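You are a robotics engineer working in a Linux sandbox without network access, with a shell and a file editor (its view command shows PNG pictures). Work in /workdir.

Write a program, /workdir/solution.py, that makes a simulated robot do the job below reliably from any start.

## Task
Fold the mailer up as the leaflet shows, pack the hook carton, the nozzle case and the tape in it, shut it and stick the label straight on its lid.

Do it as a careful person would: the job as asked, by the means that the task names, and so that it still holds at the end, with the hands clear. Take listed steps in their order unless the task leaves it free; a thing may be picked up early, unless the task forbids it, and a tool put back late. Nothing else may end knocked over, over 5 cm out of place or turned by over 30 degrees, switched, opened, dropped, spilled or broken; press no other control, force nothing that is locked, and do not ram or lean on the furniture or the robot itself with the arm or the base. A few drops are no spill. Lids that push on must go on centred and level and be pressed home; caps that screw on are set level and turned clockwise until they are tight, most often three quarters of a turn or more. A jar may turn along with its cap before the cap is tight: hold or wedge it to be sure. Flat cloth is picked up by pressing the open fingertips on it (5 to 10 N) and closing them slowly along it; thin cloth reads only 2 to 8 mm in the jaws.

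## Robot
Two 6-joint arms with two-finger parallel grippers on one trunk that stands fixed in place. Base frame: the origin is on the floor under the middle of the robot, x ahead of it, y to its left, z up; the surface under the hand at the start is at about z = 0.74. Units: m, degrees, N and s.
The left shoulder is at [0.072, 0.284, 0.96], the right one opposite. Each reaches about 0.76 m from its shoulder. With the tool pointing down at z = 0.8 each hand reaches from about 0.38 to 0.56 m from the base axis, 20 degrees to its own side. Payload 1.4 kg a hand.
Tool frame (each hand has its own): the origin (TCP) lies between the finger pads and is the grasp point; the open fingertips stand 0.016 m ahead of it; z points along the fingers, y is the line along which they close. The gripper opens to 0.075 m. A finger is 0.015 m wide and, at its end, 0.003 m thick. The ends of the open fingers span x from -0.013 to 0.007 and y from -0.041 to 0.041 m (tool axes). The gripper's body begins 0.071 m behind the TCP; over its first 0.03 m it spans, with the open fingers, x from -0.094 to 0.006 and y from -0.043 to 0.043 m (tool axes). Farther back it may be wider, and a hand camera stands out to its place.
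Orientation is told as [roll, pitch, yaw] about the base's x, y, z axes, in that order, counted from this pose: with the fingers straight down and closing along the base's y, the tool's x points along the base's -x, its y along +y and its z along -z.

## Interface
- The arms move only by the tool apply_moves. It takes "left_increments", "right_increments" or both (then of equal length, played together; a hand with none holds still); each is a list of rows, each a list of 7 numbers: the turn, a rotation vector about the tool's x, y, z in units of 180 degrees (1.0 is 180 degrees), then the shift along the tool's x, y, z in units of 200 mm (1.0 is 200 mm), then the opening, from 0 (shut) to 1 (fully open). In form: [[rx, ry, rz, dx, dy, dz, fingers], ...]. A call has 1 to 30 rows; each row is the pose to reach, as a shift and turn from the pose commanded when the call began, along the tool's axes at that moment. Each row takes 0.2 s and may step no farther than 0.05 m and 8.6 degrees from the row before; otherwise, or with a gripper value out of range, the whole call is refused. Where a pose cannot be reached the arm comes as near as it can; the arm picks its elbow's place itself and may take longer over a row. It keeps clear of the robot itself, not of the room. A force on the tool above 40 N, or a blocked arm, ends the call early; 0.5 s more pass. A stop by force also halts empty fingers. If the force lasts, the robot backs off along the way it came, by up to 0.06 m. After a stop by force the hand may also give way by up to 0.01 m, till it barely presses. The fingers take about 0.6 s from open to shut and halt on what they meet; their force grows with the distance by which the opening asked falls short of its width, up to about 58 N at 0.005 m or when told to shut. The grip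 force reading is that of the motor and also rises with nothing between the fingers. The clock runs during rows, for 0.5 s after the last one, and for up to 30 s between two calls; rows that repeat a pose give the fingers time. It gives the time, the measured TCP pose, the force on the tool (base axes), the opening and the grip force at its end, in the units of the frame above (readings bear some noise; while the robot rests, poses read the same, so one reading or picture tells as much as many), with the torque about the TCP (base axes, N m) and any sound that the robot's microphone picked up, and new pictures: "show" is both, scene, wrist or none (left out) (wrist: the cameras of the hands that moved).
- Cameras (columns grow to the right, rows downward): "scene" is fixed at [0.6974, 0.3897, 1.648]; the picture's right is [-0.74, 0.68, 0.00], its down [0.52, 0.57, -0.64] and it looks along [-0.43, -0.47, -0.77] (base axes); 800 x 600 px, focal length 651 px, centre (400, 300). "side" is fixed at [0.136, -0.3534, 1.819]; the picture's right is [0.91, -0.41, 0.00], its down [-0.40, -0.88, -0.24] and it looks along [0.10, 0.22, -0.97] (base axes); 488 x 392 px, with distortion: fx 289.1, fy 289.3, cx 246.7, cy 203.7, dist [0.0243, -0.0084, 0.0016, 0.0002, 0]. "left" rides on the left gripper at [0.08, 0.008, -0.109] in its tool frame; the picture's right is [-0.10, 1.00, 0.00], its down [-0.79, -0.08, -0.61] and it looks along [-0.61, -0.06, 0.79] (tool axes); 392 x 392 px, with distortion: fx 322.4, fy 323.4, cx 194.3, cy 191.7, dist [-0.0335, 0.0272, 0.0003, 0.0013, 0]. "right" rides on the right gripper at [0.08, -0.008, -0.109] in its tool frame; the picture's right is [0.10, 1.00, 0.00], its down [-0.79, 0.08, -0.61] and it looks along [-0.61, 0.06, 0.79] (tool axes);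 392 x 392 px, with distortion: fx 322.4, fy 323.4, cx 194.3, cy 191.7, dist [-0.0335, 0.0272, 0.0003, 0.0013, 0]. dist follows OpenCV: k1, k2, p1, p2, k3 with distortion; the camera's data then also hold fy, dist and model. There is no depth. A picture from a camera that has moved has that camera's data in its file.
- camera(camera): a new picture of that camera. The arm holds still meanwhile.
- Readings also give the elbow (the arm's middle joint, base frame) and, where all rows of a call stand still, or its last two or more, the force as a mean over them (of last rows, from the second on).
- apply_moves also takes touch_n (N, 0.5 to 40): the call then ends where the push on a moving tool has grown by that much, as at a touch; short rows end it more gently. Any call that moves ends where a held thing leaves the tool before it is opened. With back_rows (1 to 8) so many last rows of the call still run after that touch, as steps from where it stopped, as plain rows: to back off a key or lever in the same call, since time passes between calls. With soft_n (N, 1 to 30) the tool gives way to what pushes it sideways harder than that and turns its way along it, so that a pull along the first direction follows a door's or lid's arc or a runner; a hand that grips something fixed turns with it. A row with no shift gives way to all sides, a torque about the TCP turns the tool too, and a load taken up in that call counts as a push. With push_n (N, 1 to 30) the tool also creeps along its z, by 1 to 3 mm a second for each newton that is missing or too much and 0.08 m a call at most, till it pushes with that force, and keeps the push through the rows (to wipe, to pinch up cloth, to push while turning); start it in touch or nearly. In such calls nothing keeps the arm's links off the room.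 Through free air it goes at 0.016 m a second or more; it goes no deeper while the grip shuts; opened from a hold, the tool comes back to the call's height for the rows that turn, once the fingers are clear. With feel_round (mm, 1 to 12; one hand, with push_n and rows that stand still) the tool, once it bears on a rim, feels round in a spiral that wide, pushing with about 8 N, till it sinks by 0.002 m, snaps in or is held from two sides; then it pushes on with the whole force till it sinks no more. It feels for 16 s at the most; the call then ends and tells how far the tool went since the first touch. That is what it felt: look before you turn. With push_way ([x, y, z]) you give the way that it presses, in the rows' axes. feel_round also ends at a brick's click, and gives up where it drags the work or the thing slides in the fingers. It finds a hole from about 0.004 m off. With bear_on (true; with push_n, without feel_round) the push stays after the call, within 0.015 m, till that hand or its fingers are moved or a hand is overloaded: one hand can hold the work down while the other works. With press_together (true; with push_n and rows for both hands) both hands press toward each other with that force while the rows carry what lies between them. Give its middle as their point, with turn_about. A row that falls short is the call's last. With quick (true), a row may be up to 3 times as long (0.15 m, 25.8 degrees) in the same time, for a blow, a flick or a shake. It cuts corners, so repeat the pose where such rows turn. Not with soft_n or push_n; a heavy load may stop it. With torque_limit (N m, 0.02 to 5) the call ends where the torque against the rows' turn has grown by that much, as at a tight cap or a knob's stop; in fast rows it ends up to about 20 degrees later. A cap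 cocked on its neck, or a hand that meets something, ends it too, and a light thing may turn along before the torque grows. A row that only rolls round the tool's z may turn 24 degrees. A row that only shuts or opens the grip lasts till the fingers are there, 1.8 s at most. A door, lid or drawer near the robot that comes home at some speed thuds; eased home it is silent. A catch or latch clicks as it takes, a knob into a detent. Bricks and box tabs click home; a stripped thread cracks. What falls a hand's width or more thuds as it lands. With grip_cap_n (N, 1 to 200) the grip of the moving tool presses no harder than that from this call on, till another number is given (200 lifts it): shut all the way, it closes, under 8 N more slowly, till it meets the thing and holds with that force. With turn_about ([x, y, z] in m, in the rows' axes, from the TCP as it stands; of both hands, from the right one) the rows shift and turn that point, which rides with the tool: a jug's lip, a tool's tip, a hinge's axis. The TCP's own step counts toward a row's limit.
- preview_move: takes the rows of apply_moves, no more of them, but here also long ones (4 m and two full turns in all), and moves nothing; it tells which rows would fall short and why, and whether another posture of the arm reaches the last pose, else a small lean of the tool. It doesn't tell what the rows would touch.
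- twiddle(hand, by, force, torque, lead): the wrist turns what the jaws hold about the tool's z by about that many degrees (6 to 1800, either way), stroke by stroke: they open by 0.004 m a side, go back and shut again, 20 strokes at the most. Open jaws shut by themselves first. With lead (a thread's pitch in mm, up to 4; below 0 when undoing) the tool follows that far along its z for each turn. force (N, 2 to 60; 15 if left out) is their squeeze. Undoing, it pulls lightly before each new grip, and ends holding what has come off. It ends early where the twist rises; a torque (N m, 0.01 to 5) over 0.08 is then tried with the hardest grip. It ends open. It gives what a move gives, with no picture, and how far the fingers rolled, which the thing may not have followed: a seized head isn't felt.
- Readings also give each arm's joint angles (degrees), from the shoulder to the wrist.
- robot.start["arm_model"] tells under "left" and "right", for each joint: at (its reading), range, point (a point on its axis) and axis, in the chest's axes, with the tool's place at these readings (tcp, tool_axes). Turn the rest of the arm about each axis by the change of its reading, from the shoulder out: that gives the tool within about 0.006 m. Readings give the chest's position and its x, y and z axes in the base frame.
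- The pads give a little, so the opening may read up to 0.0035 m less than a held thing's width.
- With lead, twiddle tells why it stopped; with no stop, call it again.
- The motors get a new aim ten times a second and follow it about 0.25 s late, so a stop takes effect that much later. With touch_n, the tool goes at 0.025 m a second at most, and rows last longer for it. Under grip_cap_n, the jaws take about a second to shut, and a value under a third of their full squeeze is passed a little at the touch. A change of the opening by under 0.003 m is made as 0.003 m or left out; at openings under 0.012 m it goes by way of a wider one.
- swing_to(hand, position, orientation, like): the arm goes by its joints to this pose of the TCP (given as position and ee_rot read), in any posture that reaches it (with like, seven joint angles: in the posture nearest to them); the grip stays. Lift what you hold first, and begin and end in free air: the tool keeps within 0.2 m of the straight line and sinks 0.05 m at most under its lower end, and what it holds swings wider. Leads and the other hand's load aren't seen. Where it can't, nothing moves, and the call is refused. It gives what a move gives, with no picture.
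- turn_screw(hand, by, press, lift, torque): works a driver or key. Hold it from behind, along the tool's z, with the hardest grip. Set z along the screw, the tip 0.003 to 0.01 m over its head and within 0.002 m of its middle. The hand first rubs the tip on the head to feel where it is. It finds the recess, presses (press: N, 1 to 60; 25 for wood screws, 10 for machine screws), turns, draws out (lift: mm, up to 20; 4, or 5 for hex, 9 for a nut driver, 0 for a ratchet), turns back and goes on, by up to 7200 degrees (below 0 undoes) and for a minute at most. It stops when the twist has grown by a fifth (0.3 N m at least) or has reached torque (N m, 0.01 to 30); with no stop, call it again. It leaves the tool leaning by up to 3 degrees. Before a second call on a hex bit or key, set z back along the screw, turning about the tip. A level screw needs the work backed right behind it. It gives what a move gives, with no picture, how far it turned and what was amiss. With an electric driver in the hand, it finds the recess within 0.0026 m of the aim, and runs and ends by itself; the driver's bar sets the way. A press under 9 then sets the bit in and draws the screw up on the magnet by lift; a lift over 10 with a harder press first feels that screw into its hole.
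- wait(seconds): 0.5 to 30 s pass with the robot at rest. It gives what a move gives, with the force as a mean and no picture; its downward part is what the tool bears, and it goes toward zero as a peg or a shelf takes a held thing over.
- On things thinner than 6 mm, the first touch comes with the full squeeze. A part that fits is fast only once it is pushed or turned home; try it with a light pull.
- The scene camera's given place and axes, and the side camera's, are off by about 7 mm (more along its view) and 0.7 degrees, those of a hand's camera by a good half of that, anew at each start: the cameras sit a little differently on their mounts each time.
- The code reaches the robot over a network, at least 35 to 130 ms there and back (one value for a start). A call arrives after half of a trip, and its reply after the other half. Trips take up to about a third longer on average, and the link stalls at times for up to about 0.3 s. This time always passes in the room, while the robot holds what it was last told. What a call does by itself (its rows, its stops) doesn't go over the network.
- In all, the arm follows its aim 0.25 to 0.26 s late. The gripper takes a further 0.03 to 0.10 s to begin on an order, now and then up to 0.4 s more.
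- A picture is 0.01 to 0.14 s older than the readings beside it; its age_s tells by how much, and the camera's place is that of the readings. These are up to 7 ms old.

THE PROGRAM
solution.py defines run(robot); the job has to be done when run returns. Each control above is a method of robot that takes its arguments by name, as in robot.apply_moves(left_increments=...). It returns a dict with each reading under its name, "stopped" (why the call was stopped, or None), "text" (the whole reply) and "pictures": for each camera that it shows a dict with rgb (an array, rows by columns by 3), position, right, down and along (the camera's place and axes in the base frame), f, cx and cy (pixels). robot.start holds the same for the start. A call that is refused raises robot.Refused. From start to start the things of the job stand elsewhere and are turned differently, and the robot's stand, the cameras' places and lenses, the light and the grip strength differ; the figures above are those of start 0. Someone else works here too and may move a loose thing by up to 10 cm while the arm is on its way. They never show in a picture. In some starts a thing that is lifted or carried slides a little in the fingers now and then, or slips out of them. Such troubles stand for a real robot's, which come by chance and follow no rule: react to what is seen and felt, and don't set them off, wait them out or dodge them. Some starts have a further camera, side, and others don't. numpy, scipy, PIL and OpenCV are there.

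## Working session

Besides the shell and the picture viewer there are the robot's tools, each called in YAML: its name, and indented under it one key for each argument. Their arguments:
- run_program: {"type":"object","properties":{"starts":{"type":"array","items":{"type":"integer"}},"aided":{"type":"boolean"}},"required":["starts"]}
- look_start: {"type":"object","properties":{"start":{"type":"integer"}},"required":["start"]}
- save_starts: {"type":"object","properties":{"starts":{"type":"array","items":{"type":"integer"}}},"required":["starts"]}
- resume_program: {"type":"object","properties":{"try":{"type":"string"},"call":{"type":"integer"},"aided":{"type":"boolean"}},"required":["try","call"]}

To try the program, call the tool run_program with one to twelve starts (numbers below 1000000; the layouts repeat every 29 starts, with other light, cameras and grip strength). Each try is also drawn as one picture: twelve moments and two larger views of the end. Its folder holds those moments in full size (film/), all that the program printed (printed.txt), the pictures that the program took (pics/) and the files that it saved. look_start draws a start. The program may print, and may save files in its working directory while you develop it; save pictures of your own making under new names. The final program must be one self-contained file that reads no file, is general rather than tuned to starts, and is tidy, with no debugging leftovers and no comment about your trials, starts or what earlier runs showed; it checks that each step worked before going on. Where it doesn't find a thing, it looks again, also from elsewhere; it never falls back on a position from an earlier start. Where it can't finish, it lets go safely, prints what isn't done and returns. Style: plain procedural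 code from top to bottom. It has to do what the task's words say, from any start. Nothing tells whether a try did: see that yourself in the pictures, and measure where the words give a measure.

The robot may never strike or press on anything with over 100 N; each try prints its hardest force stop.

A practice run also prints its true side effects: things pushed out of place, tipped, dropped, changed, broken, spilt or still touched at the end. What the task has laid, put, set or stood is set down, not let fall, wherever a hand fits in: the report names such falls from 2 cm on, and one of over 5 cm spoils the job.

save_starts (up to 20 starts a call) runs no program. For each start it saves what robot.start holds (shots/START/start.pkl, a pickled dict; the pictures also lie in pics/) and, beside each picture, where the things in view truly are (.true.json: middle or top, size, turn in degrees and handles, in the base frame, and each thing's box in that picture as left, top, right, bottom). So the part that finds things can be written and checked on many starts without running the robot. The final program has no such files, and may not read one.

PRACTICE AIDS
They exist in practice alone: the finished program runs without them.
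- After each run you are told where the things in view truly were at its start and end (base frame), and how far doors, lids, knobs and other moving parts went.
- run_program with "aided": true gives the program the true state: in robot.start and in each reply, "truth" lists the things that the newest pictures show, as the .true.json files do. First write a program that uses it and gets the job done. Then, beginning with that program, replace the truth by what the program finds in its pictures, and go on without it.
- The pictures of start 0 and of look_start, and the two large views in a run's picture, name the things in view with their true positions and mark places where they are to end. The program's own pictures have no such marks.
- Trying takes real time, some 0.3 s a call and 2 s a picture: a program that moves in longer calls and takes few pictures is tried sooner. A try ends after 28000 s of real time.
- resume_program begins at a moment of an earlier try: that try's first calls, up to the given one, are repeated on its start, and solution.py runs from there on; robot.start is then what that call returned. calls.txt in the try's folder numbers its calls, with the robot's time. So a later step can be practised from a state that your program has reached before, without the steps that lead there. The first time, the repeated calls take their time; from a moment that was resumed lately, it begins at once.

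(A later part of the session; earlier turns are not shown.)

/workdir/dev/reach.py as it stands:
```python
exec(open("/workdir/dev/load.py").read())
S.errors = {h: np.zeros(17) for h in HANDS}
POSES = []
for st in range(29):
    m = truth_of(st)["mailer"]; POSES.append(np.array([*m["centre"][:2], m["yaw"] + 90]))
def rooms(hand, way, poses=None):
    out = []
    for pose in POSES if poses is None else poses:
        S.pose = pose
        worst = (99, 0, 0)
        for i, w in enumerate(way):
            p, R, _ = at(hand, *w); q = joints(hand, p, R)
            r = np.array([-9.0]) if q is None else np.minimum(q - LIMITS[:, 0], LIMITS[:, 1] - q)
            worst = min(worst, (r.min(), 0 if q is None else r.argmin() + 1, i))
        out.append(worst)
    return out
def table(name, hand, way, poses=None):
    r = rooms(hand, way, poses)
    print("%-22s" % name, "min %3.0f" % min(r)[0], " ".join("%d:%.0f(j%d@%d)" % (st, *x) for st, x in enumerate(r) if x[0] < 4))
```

```bash
cd /workdir && ls && ls runs | tail -15 && cat mk.sh && wc -l src/*.py dev/*.py && cat src/a_base.py
```

```text
__pycache__
dev
mk.sh
pics
runs
shots
solution.py
src
start0
v
083_start28
084_start28
085_start28
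086_start28
087_start28
088_start28
089_start28
090_start28
091_start28
092_start28
093_start28
094_start28
095_start28
096_start28
097_start28
#!/bin/bash
cd /workdir; cat src/*.py dev/devlib.py ${1:-dev/e1.py} > solution.py; python3 -m py_compile solution.py
   230 src/a_base.py
   260 src/b_cam.py
    72 src/c_frame.py
    47 src/d_model.py
    72 src/e_walls.py
   198 src/f_sides.py
    48 src/g_pack.py
   115 src/h_lid.py
    41 dev/cal0.py
    45 dev/cal1.py
   128 dev/devlib.py
    20 dev/e1.py
     6 dev/e2.py
    11 dev/e3.py
    27 dev/e_back.py
    20 dev/e_back2.py
    32 dev/e_front.py
    73 dev/fit0.py
    93 dev/geo.py
    78 dev/h_lid_old.py
    21 dev/kin.py
     5 dev/lay.py
    89 dev/lib0.py
    10 dev/load.py
    16 dev/maps.py
    26 dev/p1.py
    21 dev/p2.py
    17 dev/p3.py
    10 dev/r1.py
    19 dev/reach.py
    22 dev/refine.py
    21 dev/show.py
    13 dev/t1.py
    14 dev/t10.py
     9 dev/t11.py
    20 dev/t2.py
     7 dev/t3.py
    14 dev/t4.py
    11 dev/t5.py
     6 dev/t6.py
    17 dev/t7.py
    19 dev/t8.py
     7 dev/t9.py
    30 dev/tips.py
    27 dev/vis0.py
  2087 total
"""Fold a roll-end mailer, pack three things in it, shut it and label it.

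Lengths are in metres unless a name or comment says mm; angles are in degrees.
The mailer's frame has its origin on the table under the middle of the base panel,
u toward the lid, v to the left and z up.
"""
import re
from collections import namedtuple
from types import SimpleNamespace

import cv2
import numpy as np
from scipy.ndimage import map_coordinates
from scipy.optimize import least_squares
from scipy.spatial.transform import Rotation

HANDS = ("left", "right")
SIGN = {"left": 1, "right": -1}
OTHER = {"left": "right", "right": "left"}
TABLE = 0.74
JAW = 0.075
STIFFNESS = 2.7  # of an arm against an upward push, N per mm
X, Y, Z = np.eye(3)
DOWN = np.diag([-1.0, 1.0, -1.0])
TIP = np.array([0.0, 0.0, 0.016])
LIMITS = np.array([[-148, 173], [-88, 118], [25, 175], [-88, 88], [2, 178], [-118, 118]], float)
UPPER_ARM, FOREARM, WRIST_LINK = 0.264, (0.245, 0.06), 0.074
WRIST = np.array([-0.044, 0.0, -0.1663])

S = SimpleNamespace()


class Failed(Exception):
    """A step that did not work and cannot be made good."""


# ---------------------------------------------------------------- geometry

def turn(axis, degrees):
    """Rotation matrix about a unit axis."""
    return cv2.Rodrigues(np.asarray(axis, float) * np.radians(degrees))[0]


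def turn_of(R):
    """Rotation vector of a matrix, in degrees."""
    return Rotation.from_matrix(R).as_rotvec(degrees=True)


def unit(v):
    return np.asarray(v, float) / np.linalg.norm(v)


def from_angles(angles):
    return Rotation.from_euler("xyz", angles, degrees=True).as_matrix() @ DOWN


# ---------------------------------------------------------------- arms

def joints(hand, p, R):
    """Joint angles for a tool pose; beyond the arm's length, those of the stretched arm."""
    s = SIGN[hand]
    wrist = p + R @ WRIST - [0.06, 0.3 * s, 0.96]
    heading = np.arctan2(wrist[1], wrist[0])
    out = np.array([np.cos(heading), np.sin(heading), 0.0])
    across = np.array([-out[1], out[0], 0.0])
    pitch = np.arctan2(R[:, 2] @ out, R[2, 2]) % (2 * np.pi)
    link = np.sin(pitch) * out + np.cos(pitch) * Z
    hinge = np.cos(pitch) * -out + np.sin(pitch) * Z
    end = wrist - WRIST_LINK * link
    r, h, fore = end @ out - 0.02, end[2], np.hypot(*FOREARM)
    cosine = (r * r + h * h - UPPER_ARM ** 2 - fore ** 2) / (2 * UPPER_ARM * fore)
    bend = np.arccos(np.clip(cosine, -1, 1))
    shoulder = np.arctan2(r, h) - np.arctan2(fore * np.sin(bend), UPPER_ARM + fore * np.cos(bend))
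    elbow = bend + np.arctan2(FOREARM[1], FOREARM[0])
    lean = np.pi / 2 + s * np.arcsin(np.clip(R[:, 2] @ across, -1, 1))
    roll = s * np.arctan2(-R[:, 1] @ hinge, -R[:, 0] @ hinge)
    return np.degrees([-s * heading, shoulder, elbow, pitch - shoulder - elbow, lean, roll])


def tool_pose(hand, q):
    s = SIGN[hand]
    R = turn(Z, -s * q[0])
    p = np.array([0.06, 0.3 * s, 0.96]) + 0.02 * R[:, 0]
    R = R @ turn(Y, q[1])
    p = p + UPPER_ARM * R[:, 2]
    R = R @ turn(Y, q[2])
    p = p + R @ [-FOREARM[1], 0, FOREARM[0]]
    R = R @ turn(Y, q[3])
    p = p + WRIST_LINK * R[:, 2]
    R = R @ turn(X, -s * (q[4] - 90)) @ turn(Z, -s * q[5])
    return p - R @ WRIST, R


def room(hand, p, R):
    """Degrees left to the nearest joint limit at this pose."""
    q = joints(hand, p, R)
    return min((q - LIMITS[:, 0]).min(), (LIMITS[:, 1] - q).min())


def true_pose(hand, p, R, errors=None):
    """Where the tool really is when the motors read this pose.

    The errors are six joint offsets, a shift of the arm's foot (mm) and the sag of two joints.
    """
    e = S.errors[hand] if errors is None else errors
    q = joints(hand, p, R)
    beyond = p - tool_pose(hand, q)[0] if q[2] < LIMITS[2, 0] else 0
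    q = q + e[:6]
    q[2] += e[9] * np.sin(np.radians(q[1] + q[2]))
    q[3] += e[10] * np.sin(np.radians(q[1] + q[2] + q[3]))
    p, R = tool_pose(hand, q)
    return p + beyond + e[6:9] / 1000, R


def read_pose(hand, p, R):
    """The pose to command so that the tool really gets to this one."""
    aim_p, aim_R = p, R
    for _ in range(3):
        got_p, got_R = true_pose(hand, aim_p, aim_R)
        aim_p, aim_R = aim_p + p - got_p, R @ got_R.T @ aim_R
    return aim_p, Rotation.from_matrix(aim_R).as_matrix()


def reading(hand):
    return np.array(S.last[hand + "_position"]), from_angles(S.last[hand + "_ee_rot"])


def where(hand):
    """The true pose of the TCP now."""
    return true_pose(hand, *reading(hand))


def aim(hand):
    """The true pose that the hand was last sent to."""
    return true_pose(hand, *S.command[hand])


def rows_between(ways, step, swing):
    """Cut each hand's list of (place, axes, opening) into equally many short rows."""
    rows = {hand: [] for hand in ways}
    now = {hand: aim(hand) for hand in ways}
    for index in range(max(len(way) for way in ways.values())):
        goal = {hand: way[min(index, len(way) - 1)] for hand, way in ways.items()}
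        shift = {hand: goal[hand][0] - now[hand][0] for hand in ways}
        spin = {hand: turn_of(goal[hand][1] @ now[hand][1].T) for hand in ways}
        count = max(max(np.linalg.norm(shift[h]) / step, np.linalg.norm(spin[h]) / swing) for h in ways)
        count = max(1, int(np.ceil(count - 0.01)))
        for hand in ways:
            for part in np.arange(1, count + 1) / count:
                pose = now[hand][0] + part * shift[hand], turn(spin[hand], part) @ now[hand][1]
                rows[hand].append((*read_pose(hand, *pose), goal[hand][2]))
            now[hand] = goal[hand][:2]
    return rows


def send(rows, **options):
    """One call of up to 30 rows. Tells why it stopped early, if it did."""
    increments = {}
    for hand in rows:
        p0, R0 = S.command[hand]
        increments[hand + "_increments"] = [
            [*(turn_of(R0.T @ R) / 180), *(R0.T @ (p - p0) / 0.2), float(np.clip(opening / JAW, 0, 1))]
            for p, R, opening in rows[hand]]
    S.last = S.robot.apply_moves(**increments, **options)
    S.heard += re.findall(r"click|thud", S.last["text"])
    stopped = S.last["stopped"]
    for hand in rows:
        p, R, S.opening[hand] = rows[hand][-1]
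        short = hand + " hand out of reach" in S.last["text"]
        S.command[hand] = reading(hand) if S.last["stopped"] or short else (p, R)
        stopped = "out of reach" if short else stopped
    if S.last["stopped"]:
        # A stop also takes the load off the idle hand, which may be holding the mailer down.
        for hand in set(HANDS) - set(rows):
            before, S.command[hand] = aim(hand), reading(hand)
            if np.linalg.norm(before[0] - aim(hand)[0]) > 0.004 and "left the tool" in stopped:
                send(rows_between({hand: [(*before, S.opening[hand])]}, 0.01, 5))
    return stopped


def move(ways, step=0.035, swing=7.5, rest=0, holding=False, **options):
    """Take one or both hands through their waypoints; False if they stopped or fell short.

    Card that slips off the fingers ends a call; unless a thing is being held, the move then goes on.
    """
    rows = rows_between(ways, step, swing)
    rows = {hand: way + way[-1:] * rest for hand, way in rows.items()}
    while all(rows.values()):
        S.stopped = send({hand: way[:30] for hand, way in rows.items()}, **options)
        slipped = re.search(r"row (\d+).*left the tool", S.stopped or "")
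        if slipped and not holding:
            ahead = {hand: way[int(slipped[1]) - 1:] for hand, way in rows.items()}
            rows = rows_between({hand: [(*true_pose(hand, p, R), opening) for p, R, opening in way]
                                 for hand, way in ahead.items()}, step, swing)
        elif S.stopped:
            return False
        else:
            rows = {hand: way[30:] for hand, way in rows.items()}
    return True


def go(hand, p, R, opening=None, **options):
    return move({hand: [(p, R, S.opening[hand] if opening is None else opening)]}, **options)


def travel(goals):
    """Take hands through free air to their waypoints by turning each joint evenly."""
    ways = {}
    for hand, (p, R, opening) in goals.items():
        between = np.linspace(joints(hand, *aim(hand)), joints(hand, p, R), 5)[1:-1]
        ways[hand] = [(*tool_pose(hand, q), opening) for q in between] + [(p, R, opening)]
    return move(ways, step=0.045)


def park_pose(hand):
    return np.array([0.29, 0.38 * SIGN[hand], 0.97]), DOWN, S.opening[hand]


def begin(robot):
    S.robot, S.last, S.heard = robot, robot.start, []
    S.command = {hand: reading(hand) for hand in HANDS}
    S.opening = {hand: S.last[hand + "_opening"] for hand in HANDS}
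    S.errors = {hand: np.zeros(17) for hand in HANDS}
    S.fixed = {name: camera_of(picture) for name, picture in robot.start["pictures"].items() if name not in HANDS}
    S.mount = {}
    for hand in HANDS:
        camera, (p, R) = camera_of(robot.start["pictures"][hand]), reading(hand)
        S.mount[hand] = camera._replace(p=R.T @ (camera.p - p), R=R.T @ camera.R)
```

```bash
cd /workdir && cat src/c_frame.py src/d_model.py src/h_lid.py
```

```text
# ---------------------------------------------------------------- poses in the mailer's frame

def stance(yaw=0.0, ahead=0.0, out=0.0):
    """Axes of the left tool in the mailer's frame.

    From pointing down with the camera toward the robot, it is turned about the vertical (90 puts the camera
    inward), leans outward and then points so far ahead.
    """
    return turn(Y, -ahead) @ turn(X, -out) @ turn(Z, yaw) @ DOWN


def at(hand, point, axes, opening=0.0, finger=0):
    """Waypoint that puts the fingertips (or with finger 1 or -1, that one's pad) at a point.

    Point and opening are in mm. All is told as for the left hand and mirrored for the right.
    """
    origin, frame = frame_of(S.pose)
    mirror = np.diag([1, SIGN[hand], 1])
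    p = (np.array(point) - finger * opening / 2 * axes[:, 1]) / 1000 - axes @ TIP
    return origin + frame @ mirror @ p, frame @ mirror @ axes @ mirror, opening / 1000


def trace(hand, way, **options):
    """Take the fingertips along waypoints, each given as for at()."""
    return move({hand: [at(hand, *stop) for stop in way]}, **options)


def polar(angle, along, above=0.0):
    """Level distance from a crease and height of a point on a panel that is folded up by this angle."""
    c, s = np.cos(np.radians(angle)), np.sin(np.radians(angle))
    return along * c - above * s, 1.5 + along * s + above * c




def lag(hand):
    """How far the fingertips are held back from where they were sent (mm, told as for the left hand)."""
    (p, R), (aim_p, aim_R) = where(hand), aim(hand)
    return frame_of(S.pose)[1].T @ (p + R @ TIP - aim_p - aim_R @ TIP) * 1000 * [1, SIGN[hand], 1]


def hold(hand, u, v, axes, opening=0.0):
    """Pin the card to the table with the fingertips."""
    trace(hand, [((u, v, 60), axes, opening), ((u, v, 14), axes, opening)])
    trace(hand, [((u, v, -2), axes, opening)], step=0.006)


def lift_edge(hand, u, v, length, top=48, opening=55):
    """Pry a flat side panel off the table: one pad pushes on its cut edge and takes it up briskly by friction.

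    While the edge is on the pad it holds the fingers back, which tells that it came along.
    """
    def pad(out, z):
        return (u, v + out, z), stance(0, 3, 8), opening, 1

    trace(hand, [pad(10, 50)])
    for push in (14, 17, 11, 20):
        trace(hand, [pad(10, 12)])
        trace(hand, [pad(10, -5)], step=0.005)
        floor = lag(hand)[2] - 5
        trace(hand, [pad(9, floor - 0.5), pad(-push, floor - 0.5)], step=0.005)
        arc = [polar(angle, length) for angle in np.linspace(0, top, 4)[1:]]
        trace(hand, [pad(out - length - push, floor + z - 2.5) for out, z in arc], step=0.02)
        held = lag(hand)[1] > 6.5
        trace(hand, [pad(12, 45)])
        if held:
            return
    raise Failed("a panel does not come off the table")


def pause(seconds):
    S.last = S.robot.wait(seconds=seconds)
# ---------------------------------------------------------------- the mailer as hinged panels

def both_sides(half):
    return half + [(u, -v) for u, v in half[::-1]]


# Each panel: the one it hangs on, the way from its crease to its end, how far out that crease lies, and its
# outline in the flat blank (mm). Side panels are given for the left and mirrored.
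MIDDLE_PANELS = {
    "front": ("base", (-1, 0), 54, both_sides([(-54, 90), (-118.5, 90), (-118.5, 10), (-113, 8.5), (-109.5, 4)])),
    "back": ("base", (1, 0), 54, both_sides([(54, 90), (118.5, 90)])),
    "lid": ("back", (1, 0), 118.5, both_sides([(118.5, 82.5), (223, 82.5)])),
    "flap": ("lid", (1, 0), 223, both_sides([(223, 77.5), (263, 77.5), (272.6, 74.4), (279.5, 67.4), (282.8, 58)]))}
SIDE_PANELS = {
    "front ear": ("front", 90, [(-116.5, 90), (-114.8, 115.3), (-100.6, 139.5), (-60, 139.5), (-56, 90)]),
    "back ear": ("back", 90, [(56, 90), (60, 139.5), (100.6, 139.5), (114.8, 115.3), (116.5, 90)]),
    "wing": ("lid", 82.5, [(120, 82.5), (127.4, 102.8), (135.4, 113.6), (148.6, 126.4), (165.3, 138), (196.8, 138),
                           (217, 82.5)]),
    "outer": ("base", 93.3, [(-55.1, 93.3), (-55.1, 158.4), (55.1, 158.4), (55.1, 93.3)]),
    "top": ("outer", 158.4, [(-51.2, 158.4), (-51.2, 165.1), (51.2, 165.1), (51.2, 158.4)]),
    "inner": ("top", 165.1, [(-51, 165.1), (-47.8, 227.3), (47.8, 227.3), (51, 165.1)])}
PANELS = {"base": (None, None, 0, both_sides([(-54, 93.3), (54, 93.3)])), **MIDDLE_PANELS}
for _hand in HANDS:
    for _name, (_parent, _crease, _outline) in SIDE_PANELS.items():
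        PANELS[_hand + " " + _name] = (_parent if _parent in PANELS else _hand + " " + _parent, (0, SIGN[_hand]),
                                       _crease, [(u, v * SIGN[_hand]) for u, v in _outline[::SIGN[_hand]]])


def placings(folds):
    """For each panel the turn and shift (mm) that take it from the flat blank to its place in the mailer's frame."""
    placed = {"base": (np.eye(3), np.zeros(3))}
    for name, (parent, way, crease, _) in list(PANELS.items())[1:]:
        R, p = placed[parent]
        hinge = np.array([way[0] * crease, way[1] * crease, 1.5])
        fold = turn([way[1], -way[0], 0], folds.get(name, 0))
        placed[name] = R @ fold, p + R @ (hinge - fold @ hinge)
    return placed


def grip(panel, folds, uv, slant, opening=0.0):
    """Stop that pinches a left panel at a point of the flat blank.

    Seen on the flat blank, the hand comes from the left, or by the slant from the lid's side.
    """
    R, p = placings(folds)[panel]
    back = R @ [np.sin(np.radians(slant)), np.cos(np.radians(slant)), 0]
    return R @ np.r_[uv, 1.5] + p, np.column_stack([np.cross(R[:, 2], back), -R[:, 2], -back]), opening
# ---------------------------------------------------------------- the lid

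def on_lid(lid, flap, u, v):
    """Point on the outer face of the lid or its flap, from its place on the flat blank."""
    R, p = placings({"back": 90, "lid": lid, "flap": flap})["lid" if u < 223 else "flap"]
    return R @ [u, v, 0] + p


def take_side(hand):
    """Pinch a finished side wall from above and bear down on it."""
    axes = leaning(0, 48)
    travel({hand: at(hand, (-32, 135, 110), leaning(15, 30), 26)})
    trace(hand, [((-26, 90, 84), leaning(0, 44), 26)])
    trace(hand, [((-14, 90, 48), axes, 26)], step=0.015)
    trace(hand, [((-14, 90, 48), axes, 0)], rest=3, grip_cap_n=200)
    bear_down(hand, 20)


def leave_side(hand):
    let_go(hand, 26, 0)
    trace(hand, [((-26, 90, 82), leaning(0, 44), 26), ((-32, 135, 110), leaning(15, 30), 26)], step=0.025)


def crease_flap():
    """Pinch the flap and fold it right over, so that it springs back to about square.

    The lid is tipped back meanwhile, as the hand cannot point upward.
    """
    def stop(lid, flap, opening=0, back=0):
        point, axes, _ = grip("flap", {"back": 90, "lid": lid, "flap": flap}, (254, 50), 35)
        return point - back * axes[:, 2], axes @ turn(Z, 180), opening

    lid = S.folds["back"] + S.folds["lid"] - 90
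    travel({"right": at("right", *stop(lid, 0, 45, 60))})
    trace("right", [stop(lid, 0, 45)], step=0.02)
    trace("right", [stop(lid, 0)], rest=3, grip_cap_n=200)
    peek("pinched", "scene", *HANDS)
    for state in ((-15, 30), (-30, 70), (-44, 110), (-53, 135), (-55, 146)):
        trace("right", [stop(*state)], swing=5)
        peek("%d %d" % state, "scene", *HANDS)
    pause(4)
    trace("right", [stop(-44, 115), stop(-25, 90), stop(0, 80)], swing=5)
    peek("back", "scene", *HANDS)
    trace("right", [stop(0, 80, 24)], rest=2)
    trace("right", [stop(-4, 80, 24, 55)])


def crease_wing(hand):
    """Pinch a wing and fold it square; it springs half way back."""
    def stop(bend, opening, back=0):
        point, axes, _ = grip("left wing", {"back": 90, "lid": lid, "left wing": bend}, (176, 120), 22)
        return point - back * axes[:, 2], axes, opening

    lid = S.folds["back"] + S.folds["lid"] - 90
    travel({hand: at(hand, *stop(5, 56, 50))})
    trace(hand, [stop(2, 56)], step=0.02)
    trace(hand, [stop(2, 0)], rest=3, grip_cap_n=200)
    trace(hand, [stop(bend, 0) for bend in np.linspace(2, 96, 8)], rest=6)
    peek("square", "scene", hand)
    trace(hand, [stop(72, 0), stop(52, 0)])
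    trace(hand, [stop(52, 24)], rest=2)
    trace(hand, [stop(52, 24, 45)])


def flatten_wing(hand, gap):
    """Push a creased wing in with one finger and squeeze it toward the lid, so that it springs back to square."""
    def stop(v, opening, off=1):
        return R @ [168, v, -off] + p, axes, opening, 1

    folds = {"back": 90, "lid": S.folds["back"] + S.folds["lid"] - 90}
    R, p = placings(folds)["lid"]
    axes = grip("left wing", folds, (176, 120), 22)[1]
    travel({hand: at(hand, *stop(142, 34, 9))})
    trace(hand, [stop(84, 34, 9), stop(68, 32, 4), stop(59, 28)], step=0.012)
    peek("in", "scene", hand)
    trace(hand, [stop(58, gap)], rest=6)
    peek("squeezed", "scene", hand)
    trace(hand, [stop(60, 30), stop(74, 36, 4), stop(125, 36, 7)], step=0.015)


def astride(lid, flap, ahead, v=0, along=42, slack=0):
    """Stop with one fingertip on the flap, so far from its crease, and the other one on the lid."""
    axes = stance(-90, ahead, np.interp(lid + flap, [70, 150], [35, 15]))
    front, ridge = on_lid(lid, flap, 223 + along, v), on_lid(lid, 0, 222.9, v)
    down = on_lid(lid, 0, 221.9, v) - ridge
    back = ridge + down * ((front - ridge) @ axes[:, 2]) / (down @ axes[:, 2])
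    return front, axes, (back - front) @ axes[:, 1] + slack, -1


def on_ridge(lid, u, ahead, opening, down=0):
    """Stop with the far finger's tip on the lid."""
    return on_lid(lid, 0, u, 0) - [0, 0, down], stance(-90, ahead, 0) @ turn(Y, -18), opening, 1


def shut_lid(hand):
    """Fold the flap under and pinch it with the lid, swing both down, let the flap out and press the lid home."""
    lid = S.folds["back"] + S.folds["lid"] - 90
    point, *rest = astride(lid, S.folds["flap"], 0, slack=10)
    travel({hand: at(hand, point + [0, 110, 15], stance(-90, 0, 42), *rest[1:])})
    trace(hand, [(point + [0, 0, 12], *rest)], step=0.02)
    for state in ((lid + 8, 90, -3, 0, 42, 7), (lid + 12, 102, -6, 0, 42, 4), (8, 115, -6), (10, 140, 0, 0, 36)):
        trace(hand, [astride(*state)], step=0.008)
        peek("%d %d" % state[:2], "scene", hand)
    trace(hand, [on_ridge(10, 194, 6, 0)], rest=3)
    peek("pinched", "scene", hand)
    for lid in (25, 40, 55, 66):
        trace(hand, [on_ridge(lid, 194, lid - 4, 0, 4)], step=0.01, swing=4)
        peek("%d" % lid, "scene", hand)
    checkpoint("m")
    for state in ((67, 197, 48, 14, 4), (68, 200, 30, 30, 4), (70, 203, 12, 45, 4), (80, 205, 5, 45, 4), (90, 205, 5, 45, 2)):
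        trace(hand, [on_ridge(*state)], step=0.008, swing=5)
        peek("%d %d" % (state[0], state[2]), "scene", hand)
    bear_down(hand, 12)
    peek("pressed", "scene", hand)
    trace(hand, [on_ridge(90, 205, 5, 45, -70)], step=0.015)
```

```bash
cd /workdir && cat dev/devlib.py dev/e3.py dev/t11.py dev/geo.py
```

```text
# ---------------------------------------------------------------- dev only
import pickle, time, os
np.set_printoptions(precision=1, suppress=True, linewidth=200)
LOG = []
_T0 = time.time()
_look0 = look
def look(name):
    r = S.robot.camera(camera=name)
    v = View(name, hand_camera(name, reading(name)) if name in HANDS else S.fixed[name], r["pictures"][name]["rgb"])
    S.truth = r.get("truth")
    LOG.append(dict(tag=getattr(S, "tag", ""), name=name, cam=tuple(v.camera), rgb=v.rgb, truth=S.truth, t=S.last["t"], hands={h: (*where(h), S.last[h + "_opening"]) for h in HANDS}, pose=getattr(S, "pose", None), folds=dict(getattr(S, "folds", {}))))
    return v
def dump():
    pickle.dump(LOG, open("log.pkl", "wb"))
class Counting:
    def __init__(self, robot, n=0): self.r = robot; self.n = n; self.start = robot.start
    def __getattr__(self, k):
        f = getattr(self.r, k)
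        if k == "Refused": return f
        def g(**kw):
            self.n += 1
            return f(**kw)
        return g
def checkpoint(name):
    d = {k: v for k, v in vars(S).items() if k != "robot"}
    d["last"] = {k: v for k, v in d["last"].items() if k != "pictures"}
    d["fixed"] = {k: tuple(v) for k, v in S.fixed.items()}; d["mount"] = {k: tuple(v) for k, v in S.mount.items()}
    d["calls"] = S.robot.n
    pickle.dump(d, open(f"ck_{name}.pkl", "wb"))
    print("CK", name, "call", S.robot.n, "t", S.last["t"], "wall %.0f" % (time.time() - _T0))
def restore(robot, path):
    vars(S).update(pickle.load(open(path, "rb")))
    S.fixed = {k: Camera(*v) for k, v in S.fixed.items()}; S.mount = {k: Camera(*v) for k, v in S.mount.items()}
    S.robot = Counting(robot, S.calls); S.heard = []
def local(p):
    o, A = frame_of(S.pose)
    return A.T @ (p - o) * 1000
def rep(tag, *hands):
    o, A = frame_of(S.pose)
    for h in hands or HANDS:
        p, R = where(h); pa, Ra = aim(h)
        print(tag, h[0], "tip", local(p + R @ TIP), "lag", A.T @ (p + R @ TIP - pa - Ra @ TIP) * 1000, "rot", A.T @ turn_of(R @ Ra.T), "F", A.T @ S.last[h + "_ft_force"], "op %.1f" % (S.last[h + "_opening"] * 1000), S.last["stopped"] or "", *[l for l in S.last["text"].split("\n") if "reach" in l or "sound" in l or "click" in l])
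def angles(tag, *cams):
    S.tag = tag; T = {}
    for c in cams or ("scene",):
        look(c)
        T.update({t["name"]: t for t in S.truth or []})
    m = T.get("mailer")
    short = lambda n: "".join(w[0] for w in n.split()[1:]).upper()
    print(tag, "TRUE", m and (np.round(np.array(m["centre"]) * 1000), m["yaw"] + 90, m["tilt"]), " ".join("%s=%.0f" % (short(n), t["now"]) for n, t in sorted(T.items()) if "now" in t and abs(t["now"]) > 1))
    return T
def tell(tag, *hands):
    T = {t["name"]: t for t in S.last.get("truth") or []}
    m = T.get("mailer")
    short = lambda n: "".join(w[0] for w in n.split()[1:]).upper()
    print(tag, "t%.0f" % S.last["t"], m and ((local(np.array(m["centre"]))[:2]), "%.0f" % (m["yaw"] + 90 - S.pose[2]), m["tilt"]), " ".join("%s=%.0f" % (short(n), t["now"]) for n, t in sorted(T.items()) if "now" in t and abs(t["now"]) > 1))
    for h in hands: rep("   ", h)
    return T
_move0 = move
def move(ways, **kw):
    for h, way in ways.items():
        r = [round(room(h, *read_pose(h, *w[:2]))) for w in way]
        if min(r) < 3: print("ROOM", h, r)
    ok = _move0(ways, **kw)
    if not ok:
        print("SHORT", S.stopped, [l for l in S.last["text"].split("\n") if "reach" in l])
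        if not kw.get("touch_n"): dump(); raise SystemExit
    return ok
_send0 = send
def send(rows, **kw):
    r = _send0(rows, **kw)
    if r: print("STOP", r[:70])
    for l in S.last["text"].split("\n"):
        if any(k in l for k in ("sound", "click", "heard", "thud")): print("SOUND", l)
    return r
FULL = {"front": "front wall", "back": "back wall", "lid": "lid", "flap": "tuck flap"}
for _h in HANDS: FULL.update({_h + " front ear": _h + " front ear", _h + " back ear": _h + " back ear", _h + " wing": _h + " lid wing", _h + " outer": _h + " outer wall", _h + " top": _h + " wall top", _h + " inner": _h + " inner wall"})
def true_state(*cams):
    T = {}
    for c in cams or ("scene", "side"):
        look(c); T.update({t["name"]: t for t in S.truth or []})
    m = T["mailer"]; pose = np.array([*m["centre"][:2], (m["yaw"] + 90 + 90) % 180 - 90])
    piv = [T["mailer " + n] for n in ("back wall", "front wall") if "mailer " + n in T]
    if not hasattr(S, "gauge"): S.gauge = S.pose - pose
    folds = dict(getattr(S, "folds", {}))
    folds.update({k: T["mailer " + n]["now"] for k, n in FULL.items() if "mailer " + n in T})
    S.fresh = {k for k, n in FULL.items() if "mailer " + n in T}
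    if "back" not in S.fresh:
        for n, lid in (("lid", 0), ("left lid wing", 0.45), ("right lid wing", 0.45), ("tuck flap", 0.62)):
            if "mailer " + n in T and (not lid or abs(folds.get("lid", 0)) < 5):
                d = turn(Z, -pose[2]) @ (np.array(T["mailer " + n]["pivot"]) - [*pose[:2], 0.7415])
                folds["back"] = np.degrees(np.arctan2(d[2], d[0] - 0.054)) - lid * folds.get("lid", 0); S.fresh.add("back"); break
    return pose + S.gauge, folds, m["tilt"], T
def cheat(tag="", *cams):
    S.tag = tag
    pose, S.folds, tilt, S.T = true_state(*cams)
    print(tag, "t%.0f" % S.last["t"], "moved", local(np.r_[pose[:2], TABLE])[:2], "%.0f" % (pose[2] - S.pose[2]), "tilt", tilt, " ".join("%s=%.0f%s" % ("".join(w[0] for w in k.split()).upper() if " " in k else k, v, "" if k in S.fresh else "?") for k, v in S.folds.items() if abs(v) > 2))
    S.pose = pose
def preview(hand, stops):
    p0, R0 = S.command[hand]; rows = []
    for st in stops:
        p, R, op = at(hand, *st); p, R = read_pose(hand, p, R)
        rows.append([*(turn_of(R0.T @ R) / 180), *(R0.T @ (p - p0) / 0.2), op / JAW])
    return S.robot.preview_move(**{hand + "_increments": rows})

def locate(tag=""):
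    cheat(tag)

def fine(tag=""):
    S.tag = tag; f = true_state("scene")[1]
    print(tag, " ".join("%s=%.1f" % ("".join(w[0] for w in k.split()).upper() if " " in k else k, v) for k, v in f.items() if abs(v) > 2 and k in S.fresh))

def peek(tag, cam, *hands):
    S.tag = tag; look(cam)
    short = lambda n: "".join(w[0] for w in n.split()[1:]).upper()
    print(tag, " ".join("%s=%.1f" % (short(t["name"]), t["now"]) for t in sorted(S.truth or [], key=lambda t: t["name"]) if "now" in t and abs(t["now"]) > 2))
    for h in hands: rep("    ", h); print("       grip %.1f" % S.last[h + "_grip_force"])
def cheat_item(name):
    T = true_state()[3]; t = T[name]; m = T["mailer"]
    c = np.array(t["centre"]); g = S.gauge
    p = np.r_[m["centre"][:2], 0] + np.r_[g[:2], 0] + turn(Z, g[2]) @ (c - np.r_[m["centre"][:2], 0])
    return p, t["yaw"] + g[2]
def show_items():
    T = S.T
    for n in GOODS:
        if n in T:
            m = T["mailer"]; t = T[n]
            print("  ", n, turn(Z, -m["yaw"] - 90) @ (np.array(t["centre"]) - [*m["centre"][:2], TABLE]) * 1000, "yaw %.0f" % ((t["yaw"] - m["yaw"]) % 180 - 90), "tilt", t["tilt"])
def run(robot):
    restore(robot, "/workdir/runs/094_start28/ck_l.pkl")
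    S.command["left"] = reading("left")
    locate()
    travel({"left": park_pose("left")})
    shift_mailer("right", (0.39, -0.02, 0)); 
    leave_side("right")
    locate("free"); checkpoint("l")
    shut_lid("right")
    locate("shut"); checkpoint("n")
    dump()
exec(open("/workdir/dev/geo.py").read())
BOX = {"front": 90, "back": 90}
for h in HANDS: BOX.update({h + " outer": 90, h + " top": 81, h + " inner": 98, h + " front ear": 90, h + " back ear": 90, h + " wing": 88})
print(on_ridge(0, 194, 0, 0)[1].round(2), stance(-90, 0, 18).round(2))
for x in (0.39, 0.41, 0.43):
  for y in (-0.05, 0, 0.05):
    S.pose = np.array([x, y, 0])
    W = [on_ridge(10, 194, 6, 0), on_ridge(40, 194, 36, 0), on_ridge(66, 194, 62, 0), on_ridge(68, 200, 30, 30), on_ridge(90, 205, 5, 45)]
    print(x, y, *["%4.0f(%d)" % qroom(joints("right", *at("right", *w)[:2])) for w in W], ["%.0f %s/%s" % c for c in clear("right", W[2], {**BOX, "lid": 66, "flap": 172}, ("lid", "flap"))[0][:4]])
exec(open("/workdir/dev/reach.py").read())
def grid(*r): return np.stack(np.meshgrid(*[np.linspace(a, b, max(2, int(abs(b - a) / s) + 1)) for a, b, s in r], indexing="ij"), -1).reshape(-1, 3)
def shell(*r):
    g = grid(*r); lo, hi = g.min(0), g.max(0)
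    return g[((g == lo) | (g == hi)).any(1)]
_house = shell((-94, 6, 7), (-43, 43, 7), (-101, -71, 7))
_cyl = np.array([[-44 + 31 * np.cos(a), 31 * np.sin(a), z] for a in np.arange(0, 6.28, 0.3) for z in np.arange(-200, -100, 8)])
_cam = shell((-17, 17, 7), (-17, 17, 7), (-25, 3, 7)) @ turn(Y, -37.5).T + [80, 0, -109]
_brk = shell((0, 75, 8), (-10, 10, 10), (-130, -118, 12))
_ball = np.array([[np.cos(a) * np.cos(b), np.sin(a) * np.cos(b), np.sin(b)] for a in np.arange(0, 6.28, 0.35) for b in np.arange(-1.4, 1.5, 0.35)])
def finger_pts(op, start=0):
    P = []
    for d in np.arange(start, 87, 3.0):
        x0 = max(-7 - d * 0.84, -62); t = 3 + d * 0.19
        for x in np.linspace(x0, 7, max(2, int((7 - x0) / 4))):
            for s in (1, -1): P += [[x, s * op / 2, 16 - d], [x, s * (op / 2 + t), 16 - d]]
    return np.array(P)
_F = {}; FEEDER = False
def hand_parts(hand, w):
    """points in the mailer frame (mm)"""
    p, R, op = at(hand, *w); o, A = frame_of(S.pose)
    k = round(op * 1000)
    if k not in _F: _F[k] = finger_pts(k)
    f = lambda P: (P @ R.T + (p - o) * 1000) @ A
    parts = dict(finger=f(_F[k]), house=f(_house), cyl=f(_cyl), cam=f(np.vstack([_cam, _brk])))
    q = joints(hand, p, R)
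    if q is not None:
        s = SIGN[hand]; Rq = turn(Z, -s * q[0]); pp = np.array([0.06, 0.3 * s, 0.96]) + 0.02 * Rq[:, 0]
        Rq = Rq @ turn(Y, q[1]); el = pp + UPPER_ARM * Rq[:, 2]; Rq = Rq @ turn(Y, q[2]); j4 = el + Rq @ [-FOREARM[1], 0, FOREARM[0]]
        Rq = Rq @ turn(Y, q[3]); j5 = j4 + WRIST_LINK * Rq[:, 2]
        C = [j5 + Rq[:, 0] * t for t in (-0.05, -0.025, 0, 0.02)] + [j4, (j4 + j5) / 2] + [el + (j4 - el) * t for t in np.arange(0.3, 1, 0.12)]
        parts["arm"] = (np.vstack([c * 1000 + _ball * 38 for c in C]) - o * 1000) @ A
    return parts, q
def panel_dist(P, name, placed):
    R, p = placed[name]; L = (P - p) @ R; poly = np.array(PANELS[name][3], float)
    dz = np.abs(L[:, 2] - 1.5) - 1.5
    a = poly; b = np.roll(poly, -1, 0); d = b - a
    t = np.clip(((L[:, None, :2] - a) * d).sum(-1) / (d * d).sum(-1), 0, 1)
    e = np.linalg.norm(L[:, None, :2] - a - t[..., None] * d, axis=-1).min(1)
    y = L[:, 1:2]; cross = ((a[:, 1] > y) != (b[:, 1] > y)) & (L[:, :1] < a[:, 0] + (y - a[:, 1]) * d[:, 0] / np.where(d[:, 1] == 0, 1e-9, d[:, 1]))
    e = np.where(cross.sum(1) % 2 == 1, 0, e)
    return np.hypot(e, np.maximum(dz, 0)).min()
def clear(hand, w, folds, skip=()):
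    """sorted list of (clearance, part, against)"""
    parts, q = hand_parts(hand, w); placed = placings(folds); o, A = frame_of(S.pose); out = []
    for k, P in parts.items():
        if k != "finger": out.append(((P[:, 2] - np.where((P[:, 1] < -150) & ((P[:, 0] > 60) | (P[:, 1] < -235)), 20, 3)).min(), k, "table"))
        W = P @ A.T + o * 1000
        out.append((np.hypot(np.maximum(W[:, 0] - 140, 0), np.maximum(np.abs(W[:, 2] - 895) - 25, 0)).min() - 35, k, "body"))
        if hand == "left" and FEEDER: out.append((np.hypot(np.maximum(255 - P[:, 1], 0), np.maximum(P[:, 2] - 78, 0)).min(), k, "feeder"))
        for n in PANELS:
            if k == "finger" and n.replace(hand + " ", "") in skip: continue
            R, p = placed[n]; c = R @ np.r_[np.mean(PANELS[n][3], 0), 0] + p
            Q = P[np.linalg.norm(P - c, axis=1) < 150]
            if len(Q): out.append((panel_dist(Q, n, placed), k, n))
    return sorted(out), q
def qroom(q): return (-9, 0) if q is None else min(zip(np.minimum(q - LIMITS[:, 0], LIMITS[:, 1] - q), range(1, 7)))
def check(tag, hand, w, folds, skip=()):
    c, q = clear(hand, w, folds, skip)
    print("%-10s" % tag, "room %3.0f j%d" % qroom(q), None if q is None else q.round(), "; ".join("%.0f %s/%s" % x for x in c[:3]))
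def draw(items, name="a", size=380, views=((0, 0), (90, 0), (0, 90))):
    """items: list of (folds, {hand: waypoint}); orthographic views (azimuth, elevation)"""
    rows = []
    for az, el in views:
        V = turn(X, el) @ np.array([[0, -1, 0], [0, 0, -1], [1, 0, 0]]) @ turn(Z, az); row = []
        for folds, hands in items:
            im = np.full((size, size, 3), 255, np.uint8); k = size / 520
            px = lambda P: np.int32(((np.atleast_2d(P) - [20, 0, 110]) @ V.T)[:, :2] * k + size / 2)
            for h, w in hands.items():
                for part, P in hand_parts(h, w)[0].items():
                    col = dict(finger=(0, 0, 220), house=(90, 90, 90), cyl=(150, 150, 150), cam=(220, 0, 0), arm=(190, 210, 190))[part]
                    for x, y in px(P):
                        if 0 <= x < size and 0 <= y < size: im[y, x] = col
            for n, (R, p) in placings(folds).items():
                poly = np.array(PANELS[n][3], float); cv2.polylines(im, [px(np.c_[poly, np.full(len(poly), 1.5)] @ R.T + p)], True, (30, 110, 170), 1)
            row.append(im)
        rows.append(np.hstack(row))
    cv2.imwrite(f"/workdir/v/{name}.png", np.vstack(rows))
def worst(tag, hand, way, poses, skip=()):
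    """way: list of (folds, waypoint); prints the worst room over poses and the worst clearances"""
    for i, (folds, w) in enumerate(way):
        rs = []; cs = []
        for pose in poses:
            S.pose = np.array(pose, float); c, q = clear(hand, w, folds, skip); rs.append((*qroom(q), pose)); cs += c[:4]
        seen = {}
        for c in sorted(cs): seen.setdefault(c[1:], c)
        print("%-8s %d" % (tag, i), "room %3.0f j%d %s" % min(rs), "|", "; ".join("%.0f %s/%s" % x for x in list(seen.values())[:3]))
WORK = [(0.38, 0, 0), (0.38, -0.11, 0), (0.38, 0.07, 0), (0.42, -0.1, 0), (0.42, 0.06, 0)]
def up(w, dz): return (np.asarray(w[0]) + [0, 0, dz], *w[1:])
from scipy.spatial import cKDTree
def gap(wl, wr):
    A, B = hand_parts("left", wl)[0], hand_parts("right", wr)[0]
    return min((cKDTree(P).query(Q)[0].min(), a, b) for a, P in A.items() for b, Q in B.items())
```

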